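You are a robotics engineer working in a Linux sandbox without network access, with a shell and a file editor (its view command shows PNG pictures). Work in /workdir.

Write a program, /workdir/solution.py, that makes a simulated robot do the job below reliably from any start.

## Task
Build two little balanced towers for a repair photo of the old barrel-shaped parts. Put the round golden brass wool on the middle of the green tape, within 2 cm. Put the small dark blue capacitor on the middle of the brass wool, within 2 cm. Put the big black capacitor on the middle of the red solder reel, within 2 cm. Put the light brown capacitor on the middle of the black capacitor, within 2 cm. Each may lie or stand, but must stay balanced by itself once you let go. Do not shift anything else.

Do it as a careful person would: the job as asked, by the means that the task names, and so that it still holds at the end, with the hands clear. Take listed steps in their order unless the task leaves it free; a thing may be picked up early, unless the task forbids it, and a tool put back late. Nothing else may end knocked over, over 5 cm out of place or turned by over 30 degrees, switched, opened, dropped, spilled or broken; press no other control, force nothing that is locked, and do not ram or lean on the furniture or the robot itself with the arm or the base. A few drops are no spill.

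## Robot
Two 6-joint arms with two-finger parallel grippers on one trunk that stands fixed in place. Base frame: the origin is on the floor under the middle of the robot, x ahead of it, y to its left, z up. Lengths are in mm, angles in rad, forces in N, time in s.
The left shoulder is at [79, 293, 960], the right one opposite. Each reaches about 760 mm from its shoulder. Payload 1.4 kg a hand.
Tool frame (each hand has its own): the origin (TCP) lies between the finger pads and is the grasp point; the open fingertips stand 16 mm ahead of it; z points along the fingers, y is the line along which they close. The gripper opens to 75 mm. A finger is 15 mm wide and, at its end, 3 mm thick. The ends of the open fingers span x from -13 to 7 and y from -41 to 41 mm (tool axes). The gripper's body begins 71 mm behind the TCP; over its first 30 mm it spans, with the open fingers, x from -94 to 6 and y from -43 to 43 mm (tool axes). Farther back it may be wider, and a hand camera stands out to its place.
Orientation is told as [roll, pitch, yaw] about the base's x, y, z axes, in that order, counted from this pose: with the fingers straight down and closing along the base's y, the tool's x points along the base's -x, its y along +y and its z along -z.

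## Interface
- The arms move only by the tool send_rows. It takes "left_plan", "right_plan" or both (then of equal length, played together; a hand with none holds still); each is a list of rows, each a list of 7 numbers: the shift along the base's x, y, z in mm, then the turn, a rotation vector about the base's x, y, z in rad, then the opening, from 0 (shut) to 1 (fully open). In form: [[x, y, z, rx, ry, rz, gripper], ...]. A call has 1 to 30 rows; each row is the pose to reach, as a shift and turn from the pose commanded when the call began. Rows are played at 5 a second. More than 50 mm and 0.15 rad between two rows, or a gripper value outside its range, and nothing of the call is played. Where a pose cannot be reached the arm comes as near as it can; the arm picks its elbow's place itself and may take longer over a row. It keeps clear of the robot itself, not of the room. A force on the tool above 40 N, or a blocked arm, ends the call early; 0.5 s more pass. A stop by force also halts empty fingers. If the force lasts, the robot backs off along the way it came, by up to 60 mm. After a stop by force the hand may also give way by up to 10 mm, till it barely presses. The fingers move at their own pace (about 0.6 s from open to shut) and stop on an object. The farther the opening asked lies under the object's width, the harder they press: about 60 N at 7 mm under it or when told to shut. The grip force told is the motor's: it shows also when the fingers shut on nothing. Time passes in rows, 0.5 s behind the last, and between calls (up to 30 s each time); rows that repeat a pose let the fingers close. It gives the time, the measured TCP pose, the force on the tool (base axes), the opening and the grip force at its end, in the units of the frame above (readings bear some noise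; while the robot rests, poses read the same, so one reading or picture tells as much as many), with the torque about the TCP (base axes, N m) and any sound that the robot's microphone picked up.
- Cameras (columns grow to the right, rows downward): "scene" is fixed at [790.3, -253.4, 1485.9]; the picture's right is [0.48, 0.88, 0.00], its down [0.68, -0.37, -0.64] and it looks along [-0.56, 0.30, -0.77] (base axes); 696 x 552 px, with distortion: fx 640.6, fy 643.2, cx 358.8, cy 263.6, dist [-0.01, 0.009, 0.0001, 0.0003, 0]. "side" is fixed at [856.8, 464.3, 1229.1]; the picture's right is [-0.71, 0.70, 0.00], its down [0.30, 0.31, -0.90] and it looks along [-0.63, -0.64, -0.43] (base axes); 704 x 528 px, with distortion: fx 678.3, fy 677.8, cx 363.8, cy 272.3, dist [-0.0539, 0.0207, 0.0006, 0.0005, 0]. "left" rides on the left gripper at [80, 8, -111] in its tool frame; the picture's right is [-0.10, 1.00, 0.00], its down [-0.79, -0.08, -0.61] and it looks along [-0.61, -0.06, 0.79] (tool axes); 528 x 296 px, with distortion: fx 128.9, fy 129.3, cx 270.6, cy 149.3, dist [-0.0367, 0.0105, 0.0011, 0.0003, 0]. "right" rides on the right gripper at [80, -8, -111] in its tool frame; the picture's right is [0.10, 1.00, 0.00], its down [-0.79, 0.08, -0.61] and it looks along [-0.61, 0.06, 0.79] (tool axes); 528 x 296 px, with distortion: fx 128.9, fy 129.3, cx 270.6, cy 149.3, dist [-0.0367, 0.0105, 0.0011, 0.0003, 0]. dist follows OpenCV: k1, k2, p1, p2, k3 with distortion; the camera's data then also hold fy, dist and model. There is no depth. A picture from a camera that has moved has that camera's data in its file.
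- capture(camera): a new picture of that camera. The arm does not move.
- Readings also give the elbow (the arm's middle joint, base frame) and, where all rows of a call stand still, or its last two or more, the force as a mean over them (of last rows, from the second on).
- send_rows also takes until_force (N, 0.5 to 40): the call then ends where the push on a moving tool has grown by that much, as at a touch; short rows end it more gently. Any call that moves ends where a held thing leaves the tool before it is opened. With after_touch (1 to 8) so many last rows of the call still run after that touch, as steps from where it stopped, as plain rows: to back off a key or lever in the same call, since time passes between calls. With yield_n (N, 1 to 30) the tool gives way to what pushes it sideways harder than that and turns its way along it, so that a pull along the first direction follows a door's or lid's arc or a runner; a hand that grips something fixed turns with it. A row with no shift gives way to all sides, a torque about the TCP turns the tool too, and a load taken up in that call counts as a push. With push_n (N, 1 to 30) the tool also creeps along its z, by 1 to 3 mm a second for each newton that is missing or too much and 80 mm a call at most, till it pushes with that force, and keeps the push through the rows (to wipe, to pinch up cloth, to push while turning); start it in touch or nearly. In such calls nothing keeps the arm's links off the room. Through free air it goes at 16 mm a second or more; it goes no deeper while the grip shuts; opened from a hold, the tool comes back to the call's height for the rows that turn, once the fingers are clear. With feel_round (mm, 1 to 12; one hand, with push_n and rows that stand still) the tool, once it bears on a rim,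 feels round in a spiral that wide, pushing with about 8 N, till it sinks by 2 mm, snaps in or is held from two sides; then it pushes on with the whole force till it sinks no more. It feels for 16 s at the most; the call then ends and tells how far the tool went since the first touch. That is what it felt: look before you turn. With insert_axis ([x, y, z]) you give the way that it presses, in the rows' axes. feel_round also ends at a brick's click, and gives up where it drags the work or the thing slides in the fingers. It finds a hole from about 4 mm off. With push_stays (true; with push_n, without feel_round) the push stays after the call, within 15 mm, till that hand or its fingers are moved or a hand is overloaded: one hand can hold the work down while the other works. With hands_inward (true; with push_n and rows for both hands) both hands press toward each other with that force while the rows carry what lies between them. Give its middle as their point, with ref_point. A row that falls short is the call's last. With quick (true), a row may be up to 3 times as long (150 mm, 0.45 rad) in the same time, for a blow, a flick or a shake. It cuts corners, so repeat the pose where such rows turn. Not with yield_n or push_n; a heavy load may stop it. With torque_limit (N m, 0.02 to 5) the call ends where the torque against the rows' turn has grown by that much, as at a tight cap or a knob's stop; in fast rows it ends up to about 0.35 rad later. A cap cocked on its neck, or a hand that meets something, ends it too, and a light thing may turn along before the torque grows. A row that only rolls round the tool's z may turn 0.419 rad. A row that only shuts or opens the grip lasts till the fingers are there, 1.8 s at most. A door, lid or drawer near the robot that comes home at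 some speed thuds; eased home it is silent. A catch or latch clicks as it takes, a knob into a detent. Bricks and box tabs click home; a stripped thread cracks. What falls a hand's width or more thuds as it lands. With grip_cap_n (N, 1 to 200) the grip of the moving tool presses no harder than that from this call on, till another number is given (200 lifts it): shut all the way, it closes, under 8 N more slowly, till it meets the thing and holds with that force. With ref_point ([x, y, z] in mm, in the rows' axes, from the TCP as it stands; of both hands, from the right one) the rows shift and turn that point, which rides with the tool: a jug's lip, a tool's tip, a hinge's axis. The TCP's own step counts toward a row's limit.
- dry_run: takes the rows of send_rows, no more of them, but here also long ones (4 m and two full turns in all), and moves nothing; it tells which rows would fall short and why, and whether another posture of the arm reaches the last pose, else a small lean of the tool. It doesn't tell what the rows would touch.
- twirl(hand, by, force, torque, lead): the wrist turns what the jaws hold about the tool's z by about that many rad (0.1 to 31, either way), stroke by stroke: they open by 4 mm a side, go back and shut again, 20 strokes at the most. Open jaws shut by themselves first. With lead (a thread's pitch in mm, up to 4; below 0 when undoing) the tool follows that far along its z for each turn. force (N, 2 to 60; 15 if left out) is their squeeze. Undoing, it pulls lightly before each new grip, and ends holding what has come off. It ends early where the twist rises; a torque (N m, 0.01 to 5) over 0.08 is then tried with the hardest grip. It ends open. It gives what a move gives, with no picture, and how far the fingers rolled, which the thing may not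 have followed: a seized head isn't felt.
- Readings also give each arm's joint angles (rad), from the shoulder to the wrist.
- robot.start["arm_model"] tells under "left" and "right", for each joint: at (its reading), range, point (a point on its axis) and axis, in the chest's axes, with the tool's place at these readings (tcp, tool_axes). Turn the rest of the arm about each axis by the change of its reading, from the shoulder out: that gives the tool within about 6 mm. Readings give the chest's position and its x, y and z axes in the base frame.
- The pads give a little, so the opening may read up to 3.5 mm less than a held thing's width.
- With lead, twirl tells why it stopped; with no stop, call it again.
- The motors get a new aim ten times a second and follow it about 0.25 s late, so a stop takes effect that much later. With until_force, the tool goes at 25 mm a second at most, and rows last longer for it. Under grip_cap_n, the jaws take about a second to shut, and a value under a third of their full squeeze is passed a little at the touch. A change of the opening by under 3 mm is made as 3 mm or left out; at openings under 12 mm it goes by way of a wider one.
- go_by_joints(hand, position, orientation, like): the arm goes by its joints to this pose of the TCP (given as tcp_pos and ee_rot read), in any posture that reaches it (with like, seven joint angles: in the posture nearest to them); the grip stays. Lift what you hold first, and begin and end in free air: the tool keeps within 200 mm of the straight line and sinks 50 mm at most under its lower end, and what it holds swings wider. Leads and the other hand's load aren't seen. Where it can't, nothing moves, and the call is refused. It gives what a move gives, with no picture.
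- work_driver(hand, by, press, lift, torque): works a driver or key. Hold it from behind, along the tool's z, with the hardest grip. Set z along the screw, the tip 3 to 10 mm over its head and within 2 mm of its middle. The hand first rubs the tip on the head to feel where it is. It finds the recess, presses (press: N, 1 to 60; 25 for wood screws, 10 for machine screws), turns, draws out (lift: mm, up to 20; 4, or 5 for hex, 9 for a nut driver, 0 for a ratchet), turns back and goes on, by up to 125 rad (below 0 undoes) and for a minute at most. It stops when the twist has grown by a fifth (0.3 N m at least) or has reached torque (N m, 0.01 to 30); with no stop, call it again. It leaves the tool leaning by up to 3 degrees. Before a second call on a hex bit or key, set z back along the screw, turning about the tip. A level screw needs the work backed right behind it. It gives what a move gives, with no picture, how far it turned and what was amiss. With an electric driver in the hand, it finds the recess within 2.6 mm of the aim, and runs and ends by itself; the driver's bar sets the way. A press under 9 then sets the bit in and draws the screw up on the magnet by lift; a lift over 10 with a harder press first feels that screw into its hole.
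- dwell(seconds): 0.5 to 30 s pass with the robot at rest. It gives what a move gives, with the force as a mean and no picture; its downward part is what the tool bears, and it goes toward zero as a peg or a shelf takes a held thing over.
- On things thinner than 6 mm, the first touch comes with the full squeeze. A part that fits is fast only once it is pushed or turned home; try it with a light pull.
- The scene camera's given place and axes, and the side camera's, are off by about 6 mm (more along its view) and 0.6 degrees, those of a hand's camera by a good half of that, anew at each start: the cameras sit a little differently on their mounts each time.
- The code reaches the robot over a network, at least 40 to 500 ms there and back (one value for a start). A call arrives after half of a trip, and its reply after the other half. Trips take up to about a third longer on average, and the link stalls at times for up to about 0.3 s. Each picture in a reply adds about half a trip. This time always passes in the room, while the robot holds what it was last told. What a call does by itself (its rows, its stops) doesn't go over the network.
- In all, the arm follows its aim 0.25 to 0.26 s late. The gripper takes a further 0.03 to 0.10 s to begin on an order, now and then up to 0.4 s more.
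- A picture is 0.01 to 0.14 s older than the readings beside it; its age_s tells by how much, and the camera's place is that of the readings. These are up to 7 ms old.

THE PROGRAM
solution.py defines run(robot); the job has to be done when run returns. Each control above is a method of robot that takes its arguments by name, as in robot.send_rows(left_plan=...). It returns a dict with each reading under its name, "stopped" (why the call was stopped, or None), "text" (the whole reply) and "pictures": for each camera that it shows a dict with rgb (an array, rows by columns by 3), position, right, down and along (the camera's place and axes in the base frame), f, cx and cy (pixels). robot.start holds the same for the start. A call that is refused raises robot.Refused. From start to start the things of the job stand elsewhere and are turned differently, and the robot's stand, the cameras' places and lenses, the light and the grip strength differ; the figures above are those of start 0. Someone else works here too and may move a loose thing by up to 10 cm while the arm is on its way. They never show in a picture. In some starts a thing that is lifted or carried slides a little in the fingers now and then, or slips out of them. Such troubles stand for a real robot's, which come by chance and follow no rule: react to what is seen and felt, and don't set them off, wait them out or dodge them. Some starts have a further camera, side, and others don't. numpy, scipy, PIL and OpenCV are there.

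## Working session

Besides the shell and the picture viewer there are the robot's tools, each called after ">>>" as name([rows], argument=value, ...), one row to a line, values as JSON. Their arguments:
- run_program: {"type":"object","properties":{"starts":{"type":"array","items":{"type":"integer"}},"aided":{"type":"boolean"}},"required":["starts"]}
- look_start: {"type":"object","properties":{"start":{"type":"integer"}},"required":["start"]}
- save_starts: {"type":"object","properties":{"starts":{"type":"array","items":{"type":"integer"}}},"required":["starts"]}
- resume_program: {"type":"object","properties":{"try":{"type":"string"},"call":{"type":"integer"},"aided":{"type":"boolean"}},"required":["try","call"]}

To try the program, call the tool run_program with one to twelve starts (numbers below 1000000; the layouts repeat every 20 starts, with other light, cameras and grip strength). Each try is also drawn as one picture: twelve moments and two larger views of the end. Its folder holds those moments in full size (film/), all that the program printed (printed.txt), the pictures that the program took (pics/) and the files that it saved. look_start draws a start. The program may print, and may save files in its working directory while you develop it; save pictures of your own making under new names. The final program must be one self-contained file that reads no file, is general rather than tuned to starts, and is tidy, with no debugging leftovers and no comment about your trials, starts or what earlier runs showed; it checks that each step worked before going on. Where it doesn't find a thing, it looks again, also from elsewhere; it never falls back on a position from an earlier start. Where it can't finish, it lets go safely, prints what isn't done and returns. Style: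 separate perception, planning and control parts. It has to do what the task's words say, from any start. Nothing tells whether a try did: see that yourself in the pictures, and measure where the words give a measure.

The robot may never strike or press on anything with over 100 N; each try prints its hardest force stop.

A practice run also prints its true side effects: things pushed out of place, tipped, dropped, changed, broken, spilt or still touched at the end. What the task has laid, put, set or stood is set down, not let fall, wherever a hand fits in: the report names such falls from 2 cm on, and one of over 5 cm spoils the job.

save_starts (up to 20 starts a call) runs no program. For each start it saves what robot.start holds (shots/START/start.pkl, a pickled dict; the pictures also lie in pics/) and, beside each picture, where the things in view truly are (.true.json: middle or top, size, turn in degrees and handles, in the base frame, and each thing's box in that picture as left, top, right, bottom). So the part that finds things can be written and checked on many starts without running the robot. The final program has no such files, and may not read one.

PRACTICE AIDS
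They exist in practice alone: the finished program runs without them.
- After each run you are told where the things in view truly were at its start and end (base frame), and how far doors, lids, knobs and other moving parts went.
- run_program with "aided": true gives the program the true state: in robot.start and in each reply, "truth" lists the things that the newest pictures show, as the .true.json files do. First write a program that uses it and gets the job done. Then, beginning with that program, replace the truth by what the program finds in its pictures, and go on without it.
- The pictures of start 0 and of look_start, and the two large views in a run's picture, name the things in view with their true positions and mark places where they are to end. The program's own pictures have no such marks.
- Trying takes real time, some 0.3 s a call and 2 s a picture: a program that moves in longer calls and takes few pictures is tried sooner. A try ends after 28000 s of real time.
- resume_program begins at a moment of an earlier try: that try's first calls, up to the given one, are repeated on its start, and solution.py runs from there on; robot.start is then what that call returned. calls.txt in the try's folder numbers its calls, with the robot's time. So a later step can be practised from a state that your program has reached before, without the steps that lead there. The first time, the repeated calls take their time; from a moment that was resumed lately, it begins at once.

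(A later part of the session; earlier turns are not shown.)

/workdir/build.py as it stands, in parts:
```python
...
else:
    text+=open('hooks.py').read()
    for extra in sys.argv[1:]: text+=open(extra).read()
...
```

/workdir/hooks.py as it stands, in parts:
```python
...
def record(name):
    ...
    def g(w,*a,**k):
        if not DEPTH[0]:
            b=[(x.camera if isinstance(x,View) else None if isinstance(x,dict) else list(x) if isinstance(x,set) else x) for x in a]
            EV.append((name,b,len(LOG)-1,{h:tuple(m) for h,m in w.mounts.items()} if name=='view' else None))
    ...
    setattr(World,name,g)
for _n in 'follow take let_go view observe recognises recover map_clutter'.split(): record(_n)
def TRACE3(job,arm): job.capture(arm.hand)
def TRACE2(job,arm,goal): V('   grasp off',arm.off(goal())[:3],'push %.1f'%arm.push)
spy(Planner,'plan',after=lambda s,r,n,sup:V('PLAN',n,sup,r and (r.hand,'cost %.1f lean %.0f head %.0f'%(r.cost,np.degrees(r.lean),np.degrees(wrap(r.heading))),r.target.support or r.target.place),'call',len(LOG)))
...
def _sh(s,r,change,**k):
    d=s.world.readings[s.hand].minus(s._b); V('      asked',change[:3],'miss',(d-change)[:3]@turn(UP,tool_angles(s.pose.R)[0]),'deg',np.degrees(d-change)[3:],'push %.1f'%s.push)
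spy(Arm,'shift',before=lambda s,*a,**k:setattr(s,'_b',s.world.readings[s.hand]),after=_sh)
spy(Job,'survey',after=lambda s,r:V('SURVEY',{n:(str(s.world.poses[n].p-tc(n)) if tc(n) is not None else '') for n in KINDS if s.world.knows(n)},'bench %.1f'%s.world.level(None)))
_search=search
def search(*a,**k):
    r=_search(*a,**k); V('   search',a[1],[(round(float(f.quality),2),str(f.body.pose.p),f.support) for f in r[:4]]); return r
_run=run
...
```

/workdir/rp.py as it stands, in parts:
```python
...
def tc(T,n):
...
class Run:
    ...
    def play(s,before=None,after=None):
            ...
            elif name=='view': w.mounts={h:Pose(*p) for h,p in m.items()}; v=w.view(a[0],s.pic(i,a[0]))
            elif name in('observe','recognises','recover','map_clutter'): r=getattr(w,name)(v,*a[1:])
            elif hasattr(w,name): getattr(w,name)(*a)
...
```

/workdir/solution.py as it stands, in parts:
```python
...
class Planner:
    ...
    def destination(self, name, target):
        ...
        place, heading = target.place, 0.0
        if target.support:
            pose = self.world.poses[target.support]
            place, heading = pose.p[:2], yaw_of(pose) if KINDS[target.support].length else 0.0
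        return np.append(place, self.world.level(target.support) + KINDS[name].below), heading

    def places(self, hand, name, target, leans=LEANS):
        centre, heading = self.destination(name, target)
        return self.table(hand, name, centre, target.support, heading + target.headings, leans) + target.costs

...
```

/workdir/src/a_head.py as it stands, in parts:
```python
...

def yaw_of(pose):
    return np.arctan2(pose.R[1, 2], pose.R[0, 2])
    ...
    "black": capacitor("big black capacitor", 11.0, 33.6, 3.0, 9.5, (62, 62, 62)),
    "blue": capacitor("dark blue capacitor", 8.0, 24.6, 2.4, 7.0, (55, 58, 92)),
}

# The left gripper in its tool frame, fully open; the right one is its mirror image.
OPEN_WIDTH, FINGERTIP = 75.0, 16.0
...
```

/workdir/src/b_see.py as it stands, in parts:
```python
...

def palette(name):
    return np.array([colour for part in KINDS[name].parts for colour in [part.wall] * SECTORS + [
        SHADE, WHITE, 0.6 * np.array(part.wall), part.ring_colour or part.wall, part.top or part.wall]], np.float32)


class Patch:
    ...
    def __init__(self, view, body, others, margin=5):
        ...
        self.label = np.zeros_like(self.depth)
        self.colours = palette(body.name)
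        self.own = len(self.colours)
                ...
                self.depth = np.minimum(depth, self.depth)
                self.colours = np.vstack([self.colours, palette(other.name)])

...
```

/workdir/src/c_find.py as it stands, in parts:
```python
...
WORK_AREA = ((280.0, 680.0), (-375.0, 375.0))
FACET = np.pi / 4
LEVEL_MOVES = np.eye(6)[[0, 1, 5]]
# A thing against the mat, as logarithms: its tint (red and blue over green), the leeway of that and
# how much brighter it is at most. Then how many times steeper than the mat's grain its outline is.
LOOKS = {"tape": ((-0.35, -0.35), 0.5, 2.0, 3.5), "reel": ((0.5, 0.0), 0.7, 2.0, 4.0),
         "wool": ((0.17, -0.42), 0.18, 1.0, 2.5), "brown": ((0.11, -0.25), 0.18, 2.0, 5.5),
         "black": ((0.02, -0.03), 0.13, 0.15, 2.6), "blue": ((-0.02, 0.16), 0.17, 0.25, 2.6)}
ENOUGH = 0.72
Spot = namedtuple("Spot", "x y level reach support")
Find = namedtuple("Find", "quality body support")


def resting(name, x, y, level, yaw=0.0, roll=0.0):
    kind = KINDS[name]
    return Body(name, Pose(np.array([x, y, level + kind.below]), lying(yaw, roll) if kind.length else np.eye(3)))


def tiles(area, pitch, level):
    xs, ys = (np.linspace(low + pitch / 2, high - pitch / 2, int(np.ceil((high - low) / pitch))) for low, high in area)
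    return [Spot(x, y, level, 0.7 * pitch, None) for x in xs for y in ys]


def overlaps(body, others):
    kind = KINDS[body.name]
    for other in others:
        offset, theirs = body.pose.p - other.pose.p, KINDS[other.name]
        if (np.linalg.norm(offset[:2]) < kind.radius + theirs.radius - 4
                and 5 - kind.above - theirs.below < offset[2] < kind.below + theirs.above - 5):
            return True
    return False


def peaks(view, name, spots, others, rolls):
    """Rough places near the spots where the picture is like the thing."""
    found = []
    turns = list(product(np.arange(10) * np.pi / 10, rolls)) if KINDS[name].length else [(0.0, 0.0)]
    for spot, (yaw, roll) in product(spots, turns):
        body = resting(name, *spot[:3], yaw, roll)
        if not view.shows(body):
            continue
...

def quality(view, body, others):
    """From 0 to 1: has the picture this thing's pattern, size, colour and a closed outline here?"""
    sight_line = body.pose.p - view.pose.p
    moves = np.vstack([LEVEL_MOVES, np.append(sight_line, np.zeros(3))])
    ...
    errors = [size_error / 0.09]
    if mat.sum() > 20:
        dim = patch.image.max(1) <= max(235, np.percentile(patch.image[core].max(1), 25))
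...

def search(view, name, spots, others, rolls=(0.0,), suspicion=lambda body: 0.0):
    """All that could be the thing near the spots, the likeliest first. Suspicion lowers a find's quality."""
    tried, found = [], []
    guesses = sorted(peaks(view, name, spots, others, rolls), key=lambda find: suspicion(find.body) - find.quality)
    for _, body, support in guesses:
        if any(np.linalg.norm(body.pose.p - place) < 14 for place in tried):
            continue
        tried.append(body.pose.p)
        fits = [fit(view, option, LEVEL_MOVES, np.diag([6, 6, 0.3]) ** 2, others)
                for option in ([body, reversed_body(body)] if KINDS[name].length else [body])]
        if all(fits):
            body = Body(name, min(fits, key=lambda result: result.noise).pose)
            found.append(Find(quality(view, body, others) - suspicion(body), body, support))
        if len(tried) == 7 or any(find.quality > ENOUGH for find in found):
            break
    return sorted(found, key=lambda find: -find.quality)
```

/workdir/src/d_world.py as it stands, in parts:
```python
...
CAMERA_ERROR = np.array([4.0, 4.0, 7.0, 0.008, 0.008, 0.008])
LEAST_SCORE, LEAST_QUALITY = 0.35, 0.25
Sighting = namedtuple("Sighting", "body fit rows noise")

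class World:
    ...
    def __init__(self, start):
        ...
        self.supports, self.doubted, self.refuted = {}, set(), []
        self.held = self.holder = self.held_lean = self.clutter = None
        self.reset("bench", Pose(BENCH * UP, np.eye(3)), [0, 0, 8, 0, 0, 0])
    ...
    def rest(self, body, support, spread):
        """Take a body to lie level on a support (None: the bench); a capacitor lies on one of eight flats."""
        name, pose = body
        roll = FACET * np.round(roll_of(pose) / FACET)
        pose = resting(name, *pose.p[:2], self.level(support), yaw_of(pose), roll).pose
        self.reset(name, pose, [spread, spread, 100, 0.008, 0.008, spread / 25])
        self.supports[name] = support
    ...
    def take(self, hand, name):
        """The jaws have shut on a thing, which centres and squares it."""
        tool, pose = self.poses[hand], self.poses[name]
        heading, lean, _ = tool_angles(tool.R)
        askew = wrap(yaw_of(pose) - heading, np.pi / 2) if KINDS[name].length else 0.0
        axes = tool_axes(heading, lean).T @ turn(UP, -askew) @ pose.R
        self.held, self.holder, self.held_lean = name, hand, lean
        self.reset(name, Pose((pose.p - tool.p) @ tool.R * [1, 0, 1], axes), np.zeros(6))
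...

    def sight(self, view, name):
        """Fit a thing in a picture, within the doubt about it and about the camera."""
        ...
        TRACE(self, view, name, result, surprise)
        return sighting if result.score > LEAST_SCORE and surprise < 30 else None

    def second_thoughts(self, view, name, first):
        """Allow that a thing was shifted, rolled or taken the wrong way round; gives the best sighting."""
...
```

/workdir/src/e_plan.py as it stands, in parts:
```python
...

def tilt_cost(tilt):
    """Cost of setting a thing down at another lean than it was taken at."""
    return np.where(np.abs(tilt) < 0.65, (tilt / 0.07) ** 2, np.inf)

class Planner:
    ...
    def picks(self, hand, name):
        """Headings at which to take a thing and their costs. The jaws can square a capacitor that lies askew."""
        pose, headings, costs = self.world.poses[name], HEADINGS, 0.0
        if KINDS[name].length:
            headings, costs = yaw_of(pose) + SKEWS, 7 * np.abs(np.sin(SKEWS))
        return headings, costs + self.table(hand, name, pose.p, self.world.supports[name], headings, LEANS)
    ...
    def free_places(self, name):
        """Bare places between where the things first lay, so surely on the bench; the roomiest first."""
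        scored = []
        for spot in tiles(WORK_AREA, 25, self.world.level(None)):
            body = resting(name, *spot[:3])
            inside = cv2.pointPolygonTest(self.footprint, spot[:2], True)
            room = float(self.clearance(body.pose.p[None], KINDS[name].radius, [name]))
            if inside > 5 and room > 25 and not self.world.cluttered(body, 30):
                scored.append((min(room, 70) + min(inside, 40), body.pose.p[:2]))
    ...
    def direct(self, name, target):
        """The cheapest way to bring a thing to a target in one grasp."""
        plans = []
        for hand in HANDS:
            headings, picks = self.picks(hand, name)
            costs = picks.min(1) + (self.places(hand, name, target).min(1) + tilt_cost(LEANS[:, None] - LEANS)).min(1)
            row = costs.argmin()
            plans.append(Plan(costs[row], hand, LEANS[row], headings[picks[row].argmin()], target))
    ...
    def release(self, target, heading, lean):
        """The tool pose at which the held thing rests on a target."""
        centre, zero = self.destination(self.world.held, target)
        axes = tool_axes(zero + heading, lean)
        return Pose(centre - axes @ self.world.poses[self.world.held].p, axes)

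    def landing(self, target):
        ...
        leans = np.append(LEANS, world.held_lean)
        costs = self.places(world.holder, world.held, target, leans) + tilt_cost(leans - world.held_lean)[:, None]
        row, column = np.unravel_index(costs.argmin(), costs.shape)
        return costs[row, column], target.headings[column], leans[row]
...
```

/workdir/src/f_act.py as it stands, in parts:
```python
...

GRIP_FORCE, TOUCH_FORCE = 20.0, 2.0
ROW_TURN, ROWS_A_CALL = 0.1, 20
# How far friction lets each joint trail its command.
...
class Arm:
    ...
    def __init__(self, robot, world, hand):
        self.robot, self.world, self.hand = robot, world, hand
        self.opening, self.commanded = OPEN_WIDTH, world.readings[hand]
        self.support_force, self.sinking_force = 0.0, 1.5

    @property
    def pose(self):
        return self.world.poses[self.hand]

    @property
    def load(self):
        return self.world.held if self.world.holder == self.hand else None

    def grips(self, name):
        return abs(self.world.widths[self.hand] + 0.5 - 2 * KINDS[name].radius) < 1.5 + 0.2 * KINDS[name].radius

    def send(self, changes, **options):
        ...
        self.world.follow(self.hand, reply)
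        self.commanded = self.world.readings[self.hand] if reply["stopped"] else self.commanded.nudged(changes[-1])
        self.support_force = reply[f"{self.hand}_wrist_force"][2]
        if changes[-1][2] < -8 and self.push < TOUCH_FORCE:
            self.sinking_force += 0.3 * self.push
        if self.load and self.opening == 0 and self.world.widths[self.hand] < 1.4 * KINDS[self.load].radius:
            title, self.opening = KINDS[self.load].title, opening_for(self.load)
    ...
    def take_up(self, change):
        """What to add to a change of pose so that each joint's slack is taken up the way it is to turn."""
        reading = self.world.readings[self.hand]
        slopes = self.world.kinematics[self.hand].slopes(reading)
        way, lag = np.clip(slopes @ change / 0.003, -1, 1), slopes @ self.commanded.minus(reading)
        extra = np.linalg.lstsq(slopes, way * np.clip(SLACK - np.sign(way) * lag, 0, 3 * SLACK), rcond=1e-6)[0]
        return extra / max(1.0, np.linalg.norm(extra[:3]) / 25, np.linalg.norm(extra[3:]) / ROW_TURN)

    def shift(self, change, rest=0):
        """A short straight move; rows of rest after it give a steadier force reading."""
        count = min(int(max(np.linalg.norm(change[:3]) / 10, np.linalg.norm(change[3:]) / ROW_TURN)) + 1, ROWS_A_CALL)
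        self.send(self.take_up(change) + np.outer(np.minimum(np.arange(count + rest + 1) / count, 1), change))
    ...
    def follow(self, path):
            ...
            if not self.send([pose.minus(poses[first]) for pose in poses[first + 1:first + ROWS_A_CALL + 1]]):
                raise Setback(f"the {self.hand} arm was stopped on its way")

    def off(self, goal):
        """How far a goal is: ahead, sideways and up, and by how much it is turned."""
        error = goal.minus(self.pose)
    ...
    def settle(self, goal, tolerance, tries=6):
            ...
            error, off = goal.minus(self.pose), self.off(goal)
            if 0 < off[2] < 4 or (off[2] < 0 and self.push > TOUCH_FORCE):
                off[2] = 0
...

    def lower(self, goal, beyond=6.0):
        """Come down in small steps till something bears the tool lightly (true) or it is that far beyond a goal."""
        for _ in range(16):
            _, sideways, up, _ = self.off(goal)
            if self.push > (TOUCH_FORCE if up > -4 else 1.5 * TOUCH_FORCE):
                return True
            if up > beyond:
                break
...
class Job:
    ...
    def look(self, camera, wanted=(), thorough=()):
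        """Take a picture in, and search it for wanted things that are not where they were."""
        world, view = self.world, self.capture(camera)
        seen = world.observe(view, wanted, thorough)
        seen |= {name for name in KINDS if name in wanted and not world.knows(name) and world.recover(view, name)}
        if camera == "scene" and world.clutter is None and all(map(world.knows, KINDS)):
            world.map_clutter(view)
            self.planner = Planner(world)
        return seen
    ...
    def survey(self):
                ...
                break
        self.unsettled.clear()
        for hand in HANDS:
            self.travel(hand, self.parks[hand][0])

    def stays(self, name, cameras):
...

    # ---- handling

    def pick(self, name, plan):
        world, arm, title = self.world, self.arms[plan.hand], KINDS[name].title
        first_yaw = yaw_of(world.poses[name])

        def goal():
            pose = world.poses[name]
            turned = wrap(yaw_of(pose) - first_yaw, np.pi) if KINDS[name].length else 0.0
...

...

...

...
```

View /workdir/v/m.png

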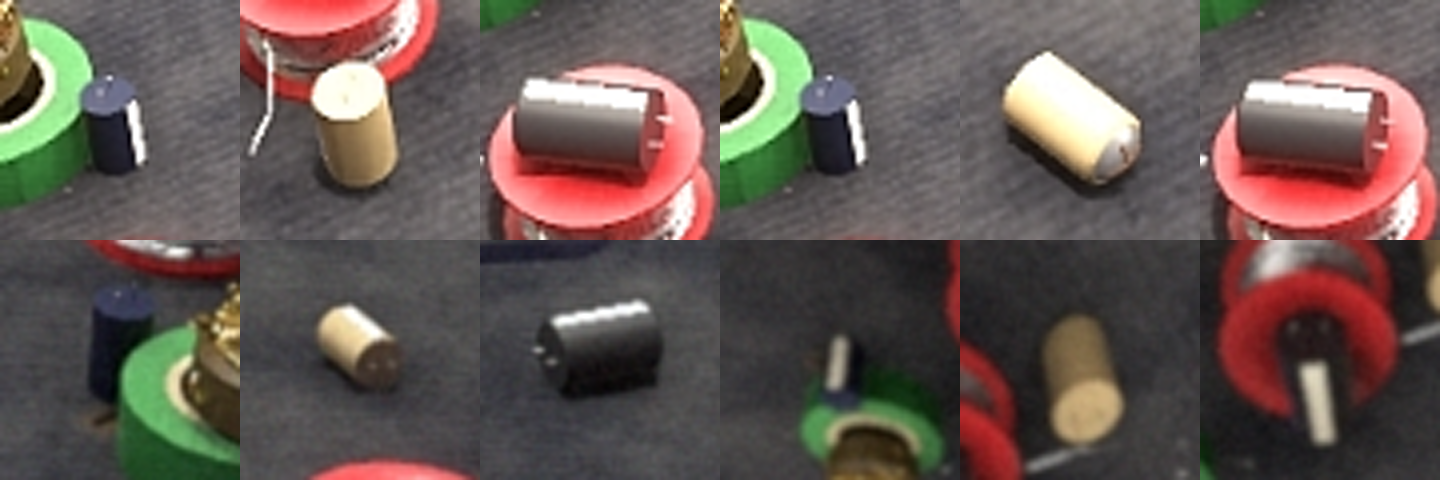

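```bash
cd /workdir && cp -r src old/src_ctx4 && python3 - <<'E'
def edit(path, pairs):
    s=open(path).read()
    for a,b in pairs:
        assert s.count(a)==1,(path,s.count(a),a)
        s=s.replace(a,b)
    open(path,'w').write(s)

edit('src/a_head.py',[
('''def yaw_of(pose):''','''def standing(twist):
    """Axes of a capacitor on end, with its leads up."""
    return turn(UP, twist) @ np.diag([1.0, -1.0, -1.0])


def yaw_of(pose):'''),
('''# The left gripper in its tool frame''','''FACET = np.pi / 4


def on_end(body):
    return KINDS[body.name].length > 0 and abs(body.pose.R[2, 2]) > 0.7


def on_side(body):
    return KINDS[body.name].length > 0 and not on_end(body)


def foot(name, axes):
    """Height of a thing's centre over its lowest point."""
    kind, upright = KINDS[name], min(abs(axes[2, 2]), 1.0)
    if not kind.length:
        return kind.below
    return kind.radius * np.sqrt(1 - upright ** 2) + upright * max(part.high for part in kind.parts)


def settled(body):
    """The nearest axes in which a thing can rest: a capacitor lies on one of eight flats, or stands."""
    if on_side(body):
        return lying(yaw_of(body.pose), FACET * np.round(roll_of(body.pose) / FACET))
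    return standing(np.arctan2(body.pose.R[1, 0], body.pose.R[0, 0])) if on_end(body) else np.eye(3)


def resting(name, x, y, level, axes):
    return Body(name, Pose(np.array([x, y, level + foot(name, axes)]), axes))


# The left gripper in its tool frame'''),
('''    "blue": capacitor("dark blue capacitor", 8.0, 24.6, 2.4, 7.0, (55, 58, 92)),
}

FACET''','''    "blue": capacitor("dark blue capacitor", 8.0, 24.6, 2.4, 7.0, (55, 58, 92)),
}
FACET'''),
])

edit('src/c_find.py',[
('FACET = np.pi / 4\n',''),
('''def resting(name, x, y, level, yaw=0.0, roll=0.0):
    kind = KINDS[name]
    return Body(name, Pose(np.array([x, y, level + kind.below]), lying(yaw, roll) if kind.length else np.eye(3)))
''','''def postures(name, fallen=False):
    """Axes to look for a thing in. A capacitor that may have fallen lies on any flat, or stands."""
    if not KINDS[name].length:
        return [np.eye(3)]
    yaws = np.arange(10) * np.pi / 10
    if not fallen:
        return [lying(yaw) for yaw in yaws]
    return ([lying(yaw, FACET * count) for yaw in yaws for count in (0, -1, 1, -2, 2, 4)]
            + [standing(FACET * count) for count in range(8)])
'''),
('''def peaks(view, name, spots, others, rolls):''','''def peaks(view, name, spots, others, fallen):'''),
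('''    turns = list(product(np.arange(10) * np.pi / 10, rolls)) if KINDS[name].length else [(0.0, 0.0)]
    for spot, (yaw, roll) in product(spots, turns):
        body = resting(name, *spot[:3], yaw, roll)
''','''    for spot, axes in product(spots, postures(name, fallen)):
        body = resting(name, *spot[:3], axes)
'''),
('''def quality(view, body, others):
    """From 0 to 1: has the picture this thing's pattern, size, colour and a closed outline here?"""
''','''def quality(view, body, others, support):
    """From 0 to 1: has the picture this thing's pattern, size, colour and a closed outline here?

    Colour counts only on the bench, for a glossy thing mirrors its support.
    """
'''),
('if mat.sum() > 20:','if mat.sum() > 20 and not support:'),
('''def search(view, name, spots, others, rolls=(0.0,), suspicion=lambda body: 0.0):
    """All that could be the thing near the spots, the likeliest first. Suspicion lowers a find's quality."""
    tried, found = [], []
    guesses = sorted(peaks(view, name, spots, others, rolls), key=lambda find: suspicion(find.body) - find.quality)
    for _, body, support in guesses:
        if any(np.linalg.norm(body.pose.p - place) < 14 for place in tried):
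            continue
        tried.append(body.pose.p)
''','''def search(view, name, spots, others, fallen, suspicion):
    """All that could be the thing near the spots, the likeliest first. Suspicion lowers a find's quality."""
    tried, found = [], []
    guesses = sorted(peaks(view, name, spots, others, fallen), key=lambda find: suspicion(find.body) - find.quality)
    for _, body, support in guesses:
        if any(np.linalg.norm(body.pose.p - old.pose.p) < 14 and on_end(body) == on_end(old) for old in tried):
            continue
        tried.append(body)
'''),
('if KINDS[name].length else [body])]','if on_side(body) else [body])]'),
('quality(view, body, others) - suspicion','quality(view, body, others, support) - suspicion'),
('if len(tried) == 7 or any(find.quality > ENOUGH for find in found):','if len(tried) == 10 or any(find.quality > ENOUGH for find in found[:-1] if fallen else found):'.replace('found[:-1] if fallen else found','(found[:-1] if fallen else found)')),
('''    return sorted(found, key=lambda find: -find.quality)
''','''    return sorted(found, key=lambda find: -find.quality)


class Backdrop:
    """A fixed camera's picture with all the things found: what else lies about, and what has changed since."""

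    def __init__(self, view, bodies):
        self.view, self.shade = view, self.shades(view)
        self.known = view.hidden == 0
        for body in bodies:
            self.known[self.window(body, 4)] = False
        mat = cv2.medianBlur(view.rgb.astype(np.uint8), 61)
        self.clutter = self.known & ((self.shade - np.log(mat + 8.0)).max(2) > 0.45)
        self.same = np.zeros_like(self.known)

    @staticmethod
    def shades(view):
        return np.log(cv2.GaussianBlur(view.rgb, (0, 0), 1) + 8)

    def window(self, body, margin=0.0):
        grow = margin / self.view.pixel_size(body.pose.p)
        low, high = np.maximum(np.array(self.view.box(body)) + [[-grow], [grow + 1]], 0).astype(int)
        return np.s_[low[1]:high[1], low[0]:high[0]]

    def compare(self, view):
        change = self.shades(view) - self.shade
        change -= np.median(change, (0, 1))
        self.view, self.same = view, self.known & (view.hidden == 0) & (np.abs(change).max(2) < 0.12)

    def expire(self):
        self.same[:] = False

    def unchanged(self, body):
        window = self.same[self.window(body)]
        return window.sum() > 0.9 * window.size

    def cluttered(self, body, margin):
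        return self.clutter[self.window(body, margin)].sum() * self.view.pixel_size(body.pose.p) ** 2 > 60
'''),
])

s=open('src/d_world.py').read()
a=s.index('    def second_thoughts'); s=s[:a]+'''    def state(self):
        return dict(self.poses), self.covariance.copy()

    def restore(self, state):
        self.poses, self.covariance = dict(state[0]), state[1].copy()

    def second_thoughts(self, view, name, first):
        """Allow that a thing was shifted, rolled or taken the wrong way round; gives the best sighting."""
        before, pose = self.state(), self.poses[name]
        options = [(first, before, 0.8)] if first else []
        turns = [turn(UP, FACET * count) for count in (0, -1, 1)] + [turn([1, 0, 0], np.pi)]
        for change in turns[:4 if KINDS[name].length else 1]:
            self.rest(Body(name, Pose(pose.p, pose.R @ change)), self.supports[name], 6.0)
            sighting = self.sight(view, name, SURPRISE / 2)
            if sighting and sighting.fit.score > LEAST_SCORE + 0.2:
                options.append((sighting, self.state(), 0.9 if change is turns[0] else 1.0))
            self.restore(before)
        if not options:
            return None
        misfits = compare(view, [option[0].body for option in options], self.bodies(name))
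        best, state, _ = options[np.argmin(misfits * [option[2] for option in options])]
        self.restore(state)
        return best

    def check(self, view, name, wanted=False, thorough=False):
        """Look for a thing at its place and take the sighting in. A doubted capacitor must also look the part."""
        before, sighting = self.state(), self.sight(view, name)
        if thorough or (wanted and not sighting):
            sighting = self.second_thoughts(view, name, sighting)
        if sighting:
            self.update(sighting.rows, sighting.fit.amounts, sighting.noise)
            view.pose = self.camera(view.camera)
            if (name not in self.doubted or not KINDS[name].length
                    or quality(view, self.body(name), self.bodies(name), self.supports[name]) > LEAST_QUALITY):
                self.doubted -= set(self.tower(name))
                return True
        self.restore(before)
        view.pose = self.camera(view.camera)
        return False

    def observe(self, view, wanted=(), thorough=()):
        """Take in a picture. Gives the things seen and what bears them; a wanted one that fails to show is doubted."""
        seen = set()
        for name in filter(self.supports.__contains__, KINDS):
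            body = self.body(name)
            if (view.pixel_size(body.pose.p) > KINDS[name].radius / 3.5
                    or share_in_sight(view, body, self.bodies(name)) < 0.35):
                continue
            if self.check(view, name, name in wanted, name in thorough):
                seen.update(self.tower(name))
            elif name in wanted and name not in seen:
                self.doubted.add(name)
        return seen

    def recognises(self, view, name):
        """Check from close by that a thing is there and, at the first visit, that it is no look-alike."""
        self.loosen(name, DRIFT)
        if not self.refutations(self.body(name)):
            self.doubted.add(name)
        if name in self.observe(view, [name], [name]):
            return True
        self.refute(name)
        return False

    def refute(self, name):
        """A thing is not at its place: it is to be searched for, and that place counts less from now on."""
        self.refuted.append(self.body(name))
        for other in KINDS:
            if name in self.tower(other):
                self.doubted.add(other)
        self.supports = {other: support for other, support in self.supports.items() if name not in self.tower(other)}
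        if self.backdrop and not self.backdrop.known[self.backdrop.window(self.body(name))].any():
            self.backdrop = None

    def refutations(self, body):
        return sum(name == body.name and np.linalg.norm(pose.p - body.pose.p) < 15 for name, pose in self.refuted)

    def recover(self, view, name):
        """Search a picture for a thing whose place is not known."""
        others, last = self.bodies(name), self.poses.get(name)
        spots = tiles(WORK_AREA, 50 if view.camera in HANDS else 125, self.level(None))
        spots = [spot for spot in spots if view.pixel_size(np.array(spot[:3])) < KINDS[name].radius / 4]
        spots += [Spot(*other.pose.p[:2], self.level(other.name), KINDS[other.name].radius, other.name)
                  for other in others if other.name != self.held and name not in self.tower(other.name)
                  and KINDS[other.name].radius > KINDS[name].radius and last]

        def suspicion(body):
            way = np.linalg.norm(body.pose.p - last.p) if last else 0.0
            unchanged = self.backdrop is not None and self.backdrop.unchanged(body)
            return np.interp(way, [110, 300], [0, 0.25]) + 0.2 * self.refutations(body) + 0.45 * unchanged

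        finds = search(view, name, spots, others, last is not None, suspicion)
        if not finds or finds[0].quality < LEAST_QUALITY:
            return False
        self.rest(finds[0].body, finds[0].support, 30.0)
        self.doubted.add(name)
        return self.check(view, name)
def TRACE(*a): pass
'''
open('src/d_world.py','w').write(s)
edit('src/d_world.py',[
('''LEAST_SCORE, LEAST_QUALITY = 0.35, 0.25
''','''# How far a thing may have crept, unseen, before a hand comes to it.
DRIFT = np.array([3.0, 3.0, 0.0, 0.0, 0.0, 0.08])
LEAST_SCORE, LEAST_QUALITY, SURPRISE = 0.35, 0.25, 30.0
'''),
('self.held = self.holder = self.held_lean = self.clutter = None','self.held = self.holder = self.held_lean = self.held_on_end = self.backdrop = None'),
('''        """Take a body to lie level on a support (None: the bench); a capacitor lies on one of eight flats."""
        name, pose = body
        roll = FACET * np.round(roll_of(pose) / FACET)
        pose = resting(name, *pose.p[:2], self.level(support), yaw_of(pose), roll).pose
''','''        """Take a body to rest on a support (None: the bench)."""
        name, pose = resting(body.name, *body.pose.p[:2], self.level(support), settled(body))
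'''),
('''        tool, pose = self.poses[hand], self.poses[name]
        heading, lean, _ = tool_angles(tool.R)
        askew = wrap(yaw_of(pose) - heading, np.pi / 2) if KINDS[name].length else 0.0
''','''        tool, pose = self.poses[hand], self.poses[name]
        heading, lean, _ = tool_angles(tool.R)
        askew = wrap(yaw_of(pose) - heading, np.pi) if on_side(Body(name, pose)) else 0.0
'''),
('self.held, self.holder, self.held_lean = name, hand, lean','self.held, self.holder, self.held_lean, self.held_on_end = name, hand, lean, on_end(Body(name, pose))'),
('def sight(self, view, name):','def sight(self, view, name, limit=SURPRISE):'),
('and surprise < 30 else','and surprise < limit else'),
])

edit('src/e_plan.py',[
('''def tilt_cost(tilt):
    """Cost of setting a thing down at another lean than it was taken at."""
''','''def tilt_cost(tilt, stood_on_end):
    """Cost of setting a thing down at another lean than it was taken at. One that stood is to be laid over."""
    if stood_on_end:
        return np.where(np.abs(tilt) > 0.9, 4 * (np.pi / 2 - np.abs(tilt)), np.inf)
'''),
('''        pose, headings, costs = self.world.poses[name], HEADINGS, 0.0
        if KINDS[name].length:
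''','''        pose, headings, costs = self.world.poses[name], HEADINGS, 0.0
        if on_side(Body(name, pose)):
'''),
('body = resting(name, *spot[:3])','body = resting(name, *spot[:3], postures(name)[0])'),
('''            if inside > 5 and room > 25 and not self.world.cluttered(body, 30):''','''            if inside > 5 and room > 25 and not (backdrop and backdrop.cluttered(body, 30)):'''),
('''        scored = []
        for spot in tiles(WORK_AREA, 25''','''        scored, backdrop = [], self.world.backdrop
        for spot in tiles(WORK_AREA, 25'''),
('''        plans = []
        for hand in HANDS:
            headings, picks = self.picks(hand, name)
            costs = picks.min(1) + (self.places(hand, name, target).min(1) + tilt_cost(LEANS[:, None] - LEANS)).min(1)
''','''        plans, tilts = [], tilt_cost(LEANS[:, None] - LEANS, on_end(self.world.body(name)))
        for hand in HANDS:
            headings, picks = self.picks(hand, name)
            costs = picks.min(1) + (self.places(hand, name, target).min(1) + tilts).min(1)
'''),
('''        centre, zero = self.destination(self.world.held, target)
        axes = tool_axes(zero + heading, lean)
        return Pose(centre - axes @ self.world.poses[self.world.held].p, axes)
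''','''        name = self.world.held
        centre, zero = self.destination(name, target)
        axes, held = tool_axes(zero + heading, lean), self.world.poses[name]
        return Pose(centre + (foot(name, axes @ held.R) - KINDS[name].below) * UP - axes @ held.p, axes)
'''),
('''        costs = self.places(world.holder, world.held, target, leans) + tilt_cost(leans - world.held_lean)[:, None]
''','''        tilts = tilt_cost(leans - world.held_lean, world.held_on_end)
        costs = self.places(world.holder, world.held, target, leans) + tilts[:, None]
'''),
])
E
grep -n "np.pi / 2) if KINDS" old/src_ctx4/d_world.py
```

```text
106:        askew = wrap(yaw_of(pose) - heading, np.pi / 2) if KINDS[name].length else 0.0
```

```bash
cd /workdir && cat > ed.py <<'E'
def edit(path, pairs):
    s=open(path).read()
    for a,b in pairs:
        assert s.count(a)==1,(path,s.count(a),a)
        s=s.replace(a,b)
    open(path,'w').write(s)
E
python3 - <<'E'
from ed import edit
edit('src/d_world.py',[
('''        self.refuted.append(self.body(name))
        for other in KINDS:
            if name in self.tower(other):
                self.doubted.add(other)
        self.supports = {other: support for other, support in self.supports.items() if name not in self.tower(other)}
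        if self.backdrop and not self.backdrop.known[self.backdrop.window(self.body(name))].any():
            self.backdrop = None
''','''        self.refuted.append(self.body(name))
        del self.supports[name]
        if self.backdrop and self.backdrop.blind(self.body(name)):
            self.backdrop = None
''')])
edit('src/c_find.py',[
('''    def unchanged(self, body):''','''    def blind(self, body):
        window = self.known[self.window(body)]
        return window.sum() < 0.5 * window.size

    def unchanged(self, body):''')])
edit('src/f_act.py',[
('GRIP_FORCE, TOUCH_FORCE = 20.0, 2.0\n','GRIP_FORCE = 20.0\n'),
('''        self.opening, self.commanded = OPEN_WIDTH, world.readings[hand]
        self.support_force, self.sinking_force = 0.0, 1.5
''','''        self.opening, self.commanded, self.adrift = OPEN_WIDTH, world.readings[hand], 0
'''),
('''    @property
    def load(self):''','''    @property
    def reading(self):
        return self.world.readings[self.hand]

    @property
    def slopes(self):
        return self.world.kinematics[self.hand].slopes(self.reading)

    @property
    def load(self):'''),
('''        self.commanded = self.world.readings[self.hand] if reply["stopped"] else self.commanded.nudged(changes[-1])
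        self.support_force = reply[f"{self.hand}_wrist_force"][2]
        if changes[-1][2] < -8 and self.push < TOUCH_FORCE:
            self.sinking_force += 0.3 * self.push
''','''        self.commanded = self.commanded.nudged(changes[-1])
        if reply["stopped"]:
            self.commanded, self.adrift = self.reading, 4
'''),
('''        reading = self.world.readings[self.hand]
        slopes = self.world.kinematics[self.hand].slopes(reading)
        way, lag = np.clip(slopes @ change / 0.003, -1, 1), slopes @ self.commanded.minus(reading)
''','''        slopes = self.slopes
        way, lag = np.clip(slopes @ change / 0.003, -1, 1), slopes @ self.commanded.minus(self.reading)
'''),
('''    def shift(self, change, rest=0):
        """A short straight move; rows of rest after it give a steadier force reading."""
''','''    def anchor(self, change):
        """A stop leaves the command unknown; but a joint that has just turned far trails it by its slack."""
        slopes = self.slopes
        way, lag = slopes @ change, slopes @ self.commanded.minus(self.reading)
        lag = np.where(np.abs(way) > 2.5 * SLACK, np.sign(way) * SLACK, lag)
        self.commanded, self.adrift = self.reading.nudged(np.linalg.solve(slopes, lag)), self.adrift - 1

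    def borne(self):
        """How much higher the tool stands than friction explains after sinking: something bears it."""
        slopes = self.slopes
        sag = np.linalg.solve(slopes, SLACK * np.clip(slopes[:, 2] * 1000, -1, 1))[2]
        return (self.reading.p - self.commanded.p)[2] - sag

    def shift(self, change, rest=0):
        """A short straight move, with some rows of rest after it."""
'''),
('''                raise Setback(f"the {self.hand} arm was stopped on its way")
''','''                raise Setback(f"the {self.hand} arm was stopped on its way")
        if self.adrift:
            self.anchor(poses[-1].minus(poses[-4:][0]))
'''),
('''    @property
    def push(self):
        """How hard something bears the tool, beyond what the joints' friction makes of sinking."""
        return self.support_force - self.sinking_force

''',''),
('(off[2] < 0 and self.push > TOUCH_FORCE)','(off[2] < 0 and self.borne() > 3)'),
('''    def lower(self, goal, beyond=6.0):
        """Come down in small steps till something bears the tool lightly (true) or it is that far beyond a goal."""
        for _ in range(16):
            _, sideways, up, _ = self.off(goal)
            if self.push > (TOUCH_FORCE if up > -4 else 1.5 * TOUCH_FORCE):
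                return True
''','''    def lower(self, goal, beyond=6.0, firmness=2.0):
        """Come down in small steps till something bears the tool (true) or it is that far beyond a goal.

        The farther above the goal, the clearer the touch has to be. The pressure is then taken off.
        """
        for _ in range(20):
            _, sideways, up, _ = self.off(goal)
            if self.borne() > firmness + 0.6 * max(-up - 1, 0):
                self.send([np.append(self.borne() * UP, np.zeros(3))])
                return True
'''),
('''        world, view = self.world, self.capture(camera)
        seen = world.observe(view, wanted, thorough)
''','''        world, view = self.world, self.capture(camera)
        seen = world.observe(view, wanted, thorough)
        if camera == "scene" and world.backdrop:
            world.backdrop.compare(view)
'''),
('''        if camera == "scene" and world.clutter is None and all(map(world.knows, KINDS)):
            world.map_clutter(view)
''','''        if camera == "scene" and not world.backdrop and all(map(world.knows, KINDS)):
            world.backdrop = Backdrop(view, world.bodies())
'''),
('''        self.unsettled.clear()
''','''        self.unsettled.clear()
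        if self.world.backdrop:
            self.world.backdrop.expire()
'''),
('''        first_yaw = yaw_of(world.poses[name])

        def goal():
            pose = world.poses[name]
            turned = wrap(yaw_of(pose) - first_yaw, np.pi) if KINDS[name].length else 0.0
''','''        first_yaw, lies = yaw_of(world.poses[name]), on_side(world.body(name))

        def goal():
            pose = world.poses[name]
            turned = wrap(yaw_of(pose) - first_yaw, np.pi) if lies else 0.0
'''),
('arm.lower(goal(), 6 if KINDS[name].length else -1.5)','arm.lower(goal(), 6 if lies else -1.5)'),
('''            arm.set_fingers(opening_for(name))
            raise Setback(f"the fingers missed''','''            arm.set_fingers(opening_for(name))
            world.refute(name)
            raise Setback(f"the fingers missed'''),
('''        for gap in (None, 20):
            goal = self.planner.release(target, heading, lean)
            if gap is None:
                self.travel(arm.hand, goal.backed(36))
            else:
                arm.settle(goal.shifted(gap * UP), CLOSE)
            if not target.support:
                self.look(arm.hand)
            elif not self.stays(world.tower(target.support)[-1], [arm.hand, *self.fixed_cameras]):
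                return None
        return heading, lean
''','''        if target.support:
            world.loosen(target.support, DRIFT)
        self.travel(arm.hand, self.planner.release(target, heading, lean).backed(36))
        if not self.awaits(target):
            return None
        arm.settle(self.planner.release(target, heading, lean).shifted(20 * UP), CLOSE)
        return (heading, lean) if self.awaits(target) else None
'''),
('''    # ---- handling
''','''    def awaits(self, target):
        """Look at the target of the held thing; false if it has been moved."""
        hand = self.world.holder
        if target.support:
            return self.stays(self.world.tower(target.support)[-1], [hand, *self.fixed_cameras])
        self.look(hand)
        return True

    # ---- handling
'''),
('bears = arm.lower(goal())','bears = arm.lower(goal(), firmness=3.5 if narrow else 2.0)'),
('''        return (world.knows(name) and world.knows(support) and world.supports[name] == support
''','''        return (world.knows(name) and world.knows(support) and world.supports[name] == support
                and not on_end(world.body(name))
'''),
('plan = self.planner.plan(name, support)','plan = self.planner.plan(name, None if on_end(world.body(name)) else support)'),
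])
edit('hooks.py',[
("'follow take let_go view observe recognises recover map_clutter'","'follow take let_go view observe recognises recover refute loosen'"),
("'push %.1f'%arm.push","'borne %.1f'%arm.borne()"),("'push %.1f'%s.push","'borne %.1f'%s.borne()"),
("list(x) if isinstance(x,set) else x) for x in a]","list(x) if isinstance(x,set) else x) for x in a]"),
("_search=search","""_quality=quality
def quality(*a):
    n=len(DEBUG); r=_quality(*a); V('      quality',a[1].name,a[3],'%.2f'%r,np.round(DEBUG[-1],2).tolist() if len(DEBUG)>n else ''); return r
_search=search"""),
("(round(float(f.quality),2),str(f.body.pose.p),f.support)","(round(float(f.quality),2),str(f.body.pose.p),f.support,'END'*int(on_end(f.body)))"),
])
edit('rp.py',[("'recover','map_clutter')","'recover')")])
E
cat t_smoke.py | head -40; python3 build.py; python3 -m pyflakes solution.py 2>&1 | head
```

```text
import sys,pickle,time
import solution as S
from solution import *
st=pickle.load(open(f'shots/{sys.argv[1]}/start.pkl','rb'))
S.LOG.append(0)
w=World(st); t=time.time()
v=w.view('scene',st['pictures']['scene'])
for n in KINDS: print(n,w.recover(v,n),w.poses.get(n) and w.poses[n].p,'%.1f'%(time.time()-t))
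w.map_clutter(v); p=Planner(w)
for h in HANDS: print(p.parks(h,v)[0].p)
for n,s in STEPS:
    t=time.time(); r=p.plan(n,s); print('%.1f'%(time.time()-t))
print('\n'.join(VERB))
1675 lines
python3.13: No module named pyflakes
```

```bash
cd /workdir && python3 - <<'E'
from ed import edit
edit('src/c_find.py',[
('if len(tried) == 10 or any(find.quality > ENOUGH for find in (found[:-1] if fallen else found)):','if len(tried) == 8 or (not fallen and any(find.quality > ENOUGH for find in found)):')])
edit('src/d_world.py',[
('finds = search(view, name, spots, others, last is not None, suspicion)','finds = search(view, name, spots, others, last is not None and KINDS[name].length > 0, suspicion)')])
E
cat > t_tmp.py <<'E'
from rp import *
import c_find,time,copy
np.set_printoptions(precision=2)
R=Run('runs/015_start20')
_s=d_world.search
def srch(*a):
    t=time.time(); r=_s(*a); print('   ',a[1],'%.1fs'%(time.time()-t),[(round(float(f.quality),2),str(f.body.pose.p.round()),f.support,'END'*int(on_end(f.body))) for f in r[:3]]); return r
d_world.search=srch
def before(R,w,v,e):
    if e[0]=='map_clutter' and not w.backdrop: w.backdrop=Backdrop(v,w.bodies()); return True
    if e[0]=='recover' and e[2]>0:
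        if v.camera=='scene' and w.backdrop: w.backdrop.compare(v)
        print(e[2],v.camera,e[1][1],R.T[e[2]][SH[e[1][1]]]['centre'],R.T[e[2]][SH[e[1][1]]]['tilt'])
        u=copy.copy(w); u.poses=dict(w.poses); u.covariance=w.covariance.copy(); u.supports=dict(w.supports); u.doubted=set(w.doubted)
        r=u.recover(v,e[1][1]); print('   ->',r,u.poses[e[1][1]].p)
        if e[1][1]!='blue': w.__dict__.update(u.__dict__)
        if e[2]>182: raise SystemExit
        return True
R.play(before=before)
E
OMP_NUM_THREADS=1 timeout 570 python3 t_tmp.py 2>&1 | cut -c1-200
```

```text
    tape 3.0s [(0.67, '[ 500. -147.  790.]', None, ''), (0.09, '[ 673. -183.  790.]', None, ''), (0.05, '[500. -43. 790.]', None, '')]
    reel 6.1s [(0.7, '[503. -34. 794.]', None, ''), (0.05, '[ 669. -177.  794.]', None, ''), (0.04, '[654.   9. 794.]', None, '')]
    wool 2.7s [(0.7, '[ 409. -121.  792.]', None, ''), (0.01, '[ 671. -153.  792.]', None, ''), (0.0, '[513. 116. 792.]', None, '')]
    brown 2.0s [(0.82, '[516. 116. 788.]', None, '')]
    black 2.1s [(0.76, '[398.  75. 790.]', None, '')]
    blue 1.9s [(0.79, '[463. 139. 787.]', None, '')]
22 scene wool [433.0, -119.0, 794.0] 0
    wool 2.7s [(0.64, '[ 434. -120.  791.]', None, ''), (0.02, '[503. -31. 819.]', 'reel', ''), (0.01, '[ 499. -150.  810.]', 'tape', '')]
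   -> True [ 433.67 -120.03  790.8 ]
Traceback (most recent call last):
  File "/workdir/t_tmp.py", line 19, in <module>
    R.play(before=before)
    ~~~~~~^^^^^^^^^^^^^^^
  File "/workdir/rp.py", line 29, in play
    elif name in('observe','recognises','recover'): r=getattr(w,name)(v,*a[1:])
                                                      ~~~~~~~~~~~~~~~^^^^^^^^^^
  File "/workdir/src/d_world.py", line 227, in recognises
    self.refute(name)
    ~~~~~~~~~~~^^^^^^
  File "/workdir/src/d_world.py", line 233, in refute
    del self.supports[name]
        ~~~~~~~~~~~~~^^^^^^
KeyError: 'blue'
```

```bash
cd /workdir && cat > t_fall.py <<'E'
from rp import *
import c_find,time,copy
from dev import truebody
np.set_printoptions(precision=2)
R=Run(sys.argv[1])
_s=d_world.search
def srch(*a):
    t=time.time(); c_find.DEBUG.clear(); r=_s(*a); print('   ',a[1],'%.1fs'%(time.time()-t),[(round(float(f.quality),2),str(f.body.pose.p.round()),f.support,'END'*int(on_end(f.body))) for f in r[:3]]); 
    if '-v' in sys.argv: print(np.array(c_find.DEBUG))
    return r
w=World(R.L[0][2]); v=w.view('scene',R.pic(0,'scene'))
for n in KINDS: w.recover(v,n)
d_world.search=srch
jobs=[(int(a.split(':')[0]),a.split(':')[1]) for a in sys.argv[2:] if ':' in a]
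mounts=[e[3] for e in R.EV if e[0]=='view'][-1]; w.mounts={h:Pose(*p) for h,p in mounts.items()}
for i,(k,kw,r) in enumerate(R.L):
    if k=='send_rows': w.follow('left' if 'left_plan' in kw else 'right',r)
    if k!='capture': continue
    cam=kw['camera']
    if cam=='scene' and not w.backdrop: v=w.view(cam,R.pic(i,cam)); w.observe(v); w.backdrop=Backdrop(v,w.bodies())
    elif cam=='scene': w.backdrop.compare(w.view(cam,R.pic(i,cam)))
    for j,n in jobs:
        if j!=i: continue
        u=copy.copy(w); u.poses=dict(w.poses); u.covariance=w.covariance.copy(); u.supports={}; u.doubted=set(); T=R.T[i]
        for m in KINDS:
            t=T[SH[m]]
            if m==n or t['tilt']>20: continue
            sup=None if t['foot_top_z'][0]<785 else min((s for s in u.supports),key=lambda s:np.linalg.norm(tc(T,s)-tc(T,m)))
            u.rest(Body(m,Pose(tc(T,m),lying(np.radians(t['yaw'])) if KINDS[m].length else np.eye(3))),sup,3.0)
        u.poses[n]=Pose(tc(T,n)+[30,30,0],np.eye(3))
        v=u.view(cam,R.pic(i,cam)); u.observe(v)
        print(i,cam,n,T[SH[n]]['centre'],T[SH[n]]['tilt']); r=u.recover(v,n); print('   ->',r,u.poses[n].p,on_end(u.body(n)))
E
grep -E "capture" runs/015_start20/verb.txt | awk '{printf "%s:%s ",$1,$3}' | tr -d '#' | grep -o "131:.*180:[a-z]*"; OMP_NUM_THREADS=1 timeout 570 python3 t_fall.py runs/015_start20 131:blue 132:blue 174:black 175:black 373:brown 373:blue 2>&1 | cut -c1-200
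```

```text
131 scene blue [471.0, -117.0, 794.0] 90
    blue 15.6s [(0.18, '[ 462. -109.  786.]', None, ''), (0.1, '[ 459. -113.  790.]', None, 'END'), (0.04, '[474. -17. 818.]', 'reel', 'END')]
   -> False [497.76 -84.72 793.33] True
132 side blue [471.0, -117.0, 794.0] 90
    blue 14.7s [(0.1, '[507. -26. 817.]', 'reel', ''), (0.02, '[488.   0. 821.]', 'reel', 'END'), (-0.0, '[496. -46. 821.]', 'reel', 'END')]
   -> False [499.67 -86.31 796.27] True
174 scene black [485.0, -20.0, 819.0] 0
    black 16.4s [(0.35, '[471. -54. 788.]', None, ''), (0.19, '[469. -54. 788.]', None, ''), (0.03, '[484. -67. 788.]', None, '')]
   -> False [471.41 -54.06 788.26] False
175 side black [485.0, -20.0, 819.0] 0
    black 17.7s [(0.41, '[490.  -7. 819.]', 'reel', ''), (0.24, '[493. -25. 819.]', 'reel', ''), (0.02, '[473. 128. 791.]', None, '')]
   -> True [487.43 -13.32 818.88] False
373 scene brown [516.0, 16.0, 797.0] 90
    brown 16.4s [(0.15, '[512.   6. 787.]', None, ''), (0.02, '[506. -25. 837.]', 'black', ''), (0.0, '[503. -23. 845.]', 'black', 'END')]
   -> False [543.61  46.01 796.89] True
373 scene blue [471.0, -117.0, 794.0] 90
    blue 14.7s [(0.18, '[501. -20. 836.]', 'black', ''), (0.15, '[ 461. -110.  786.]', None, ''), (0.09, '[512. -49. 819.]', 'reel', 'END')]
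   -> False [497.   -86.68 793.89] True
```

```bash
cd /workdir && python3 - <<'E'
from ed import edit
edit('src/b_see.py',[
('''def palette(name):
    return np.array([colour for part in KINDS[name].parts for colour in [part.wall] * SECTORS + [
        SHADE, WHITE, 0.6 * np.array(part.wall), part.ring_colour or part.wall, part.top or part.wall]], np.float32)
''','''def palette(body):
    """A colour for each surface label; the light comes from above."""
    side, bottom = (0.7, 1.2) if on_end(body) else (1.0, 0.6)
    return np.array([colour for part in KINDS[body.name].parts for colour in [
        *[np.multiply(side, part.wall)] * SECTORS, SHADE, WHITE, np.multiply(bottom, part.wall),
        part.ring_colour or part.wall, part.top or part.wall]], np.float32)
'''),('palette(body.name)','palette(body)'),('palette(other.name)','palette(other)')])
edit('src/d_world.py',[
('''        spots += [Spot(*other.pose.p[:2], self.level(other.name), KINDS[other.name].radius, other.name)
                  for other in others if other.name != self.held and name not in self.tower(other.name)
                  and KINDS[other.name].radius > KINDS[name].radius and last]
''','''        for other, pose in others if last else ():
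            radius = KINDS[other].radius
            if other != self.held and name not in self.tower(other) and radius > KINDS[name].radius:
                spots += tiles(pose.p[:2, None] + [-radius, radius], 22, self.level(other), other)
''')])
edit('src/c_find.py',[
('def tiles(area, pitch, level):','def tiles(area, pitch, level, support=None):'),('0.7 * pitch, None)','0.7 * pitch, support)')])
E
OMP_NUM_THREADS=1 timeout 570 python3 t_fall.py runs/015_start20 131:blue 174:black 373:brown -v 2>&1 | cut -c1-200
```

```text
131 scene blue [471.0, -117.0, 794.0] 90
    blue 25.7s [(0.84, '[ 471. -118.  790.]', None, 'END'), (0.18, '[ 462. -109.  786.]', None, ''), (0.02, '[498. -54. 814.]', 'reel', '')]
[[-0.    0.57  0.    0.    0.    0.98]
 [ 0.01  0.21  0.    0.    0.    0.74]
 [ 0.05  0.22  0.    0.    0.    0.7 ]
 [ 0.84 -0.04  0.1   0.08  0.    6.28]
 [-0.    0.47  0.    0.    0.    1.11]
 [ 0.05  0.29  0.    0.    0.    0.92]
 [ 0.06  0.25  0.    0.    0.    0.73]
 [ 0.62  0.    0.08 -0.93  0.    1.15]]
   -> True [ 471.38 -118.16  790.  ] True
174 scene black [485.0, -20.0, 819.0] 0
    black 30.3s [(0.35, '[471. -54. 788.]', None, ''), (0.23, '[489. -17. 816.]', 'reel', ''), (0.17, '[476. -39. 816.]', 'reel', '')]
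[[ 0.03  1.17  0.    0.    0.    0.68]
 [ 0.55 -0.11 -0.09  0.09  0.    1.64]
 [ 0.02  0.22  0.    0.    0.    0.68]
 [ 0.41 -0.1   0.    0.    0.    1.05]
 [ 0.61 -1.4   0.    0.    0.    3.25]
 [ 0.02  0.23  0.    0.    0.    0.96]
 [ 0.07  0.25  0.19  0.16  0.    1.06]
 [ 0.1   0.22  0.    0.    0.    1.3 ]]
   -> False [471.41 -54.06 788.26] False
373 scene brown [516.0, 16.0, 797.0] 90
    brown 28.6s [(0.67, '[516.  14. 795.]', None, 'END'), (0.15, '[512.   6. 787.]', None, ''), (0.02, '[506. -25. 837.]', 'black', '')]
[[ 0.8  -0.09  0.17 -0.55  0.    6.16]
 [ 0.67  0.22  0.07 -0.6   0.    1.47]
 [ 0.03  0.08  0.    0.    0.    1.31]
 [ 0.06  0.13  0.    0.    0.    1.8 ]
 [ 0.01  0.16  0.    0.    0.    1.42]
 [ 0.05  0.06  0.    0.    0.    0.86]
 [ 0.01  0.23  0.    0.    0.    1.42]]
   -> True [516.07  14.13 794.72] True
```

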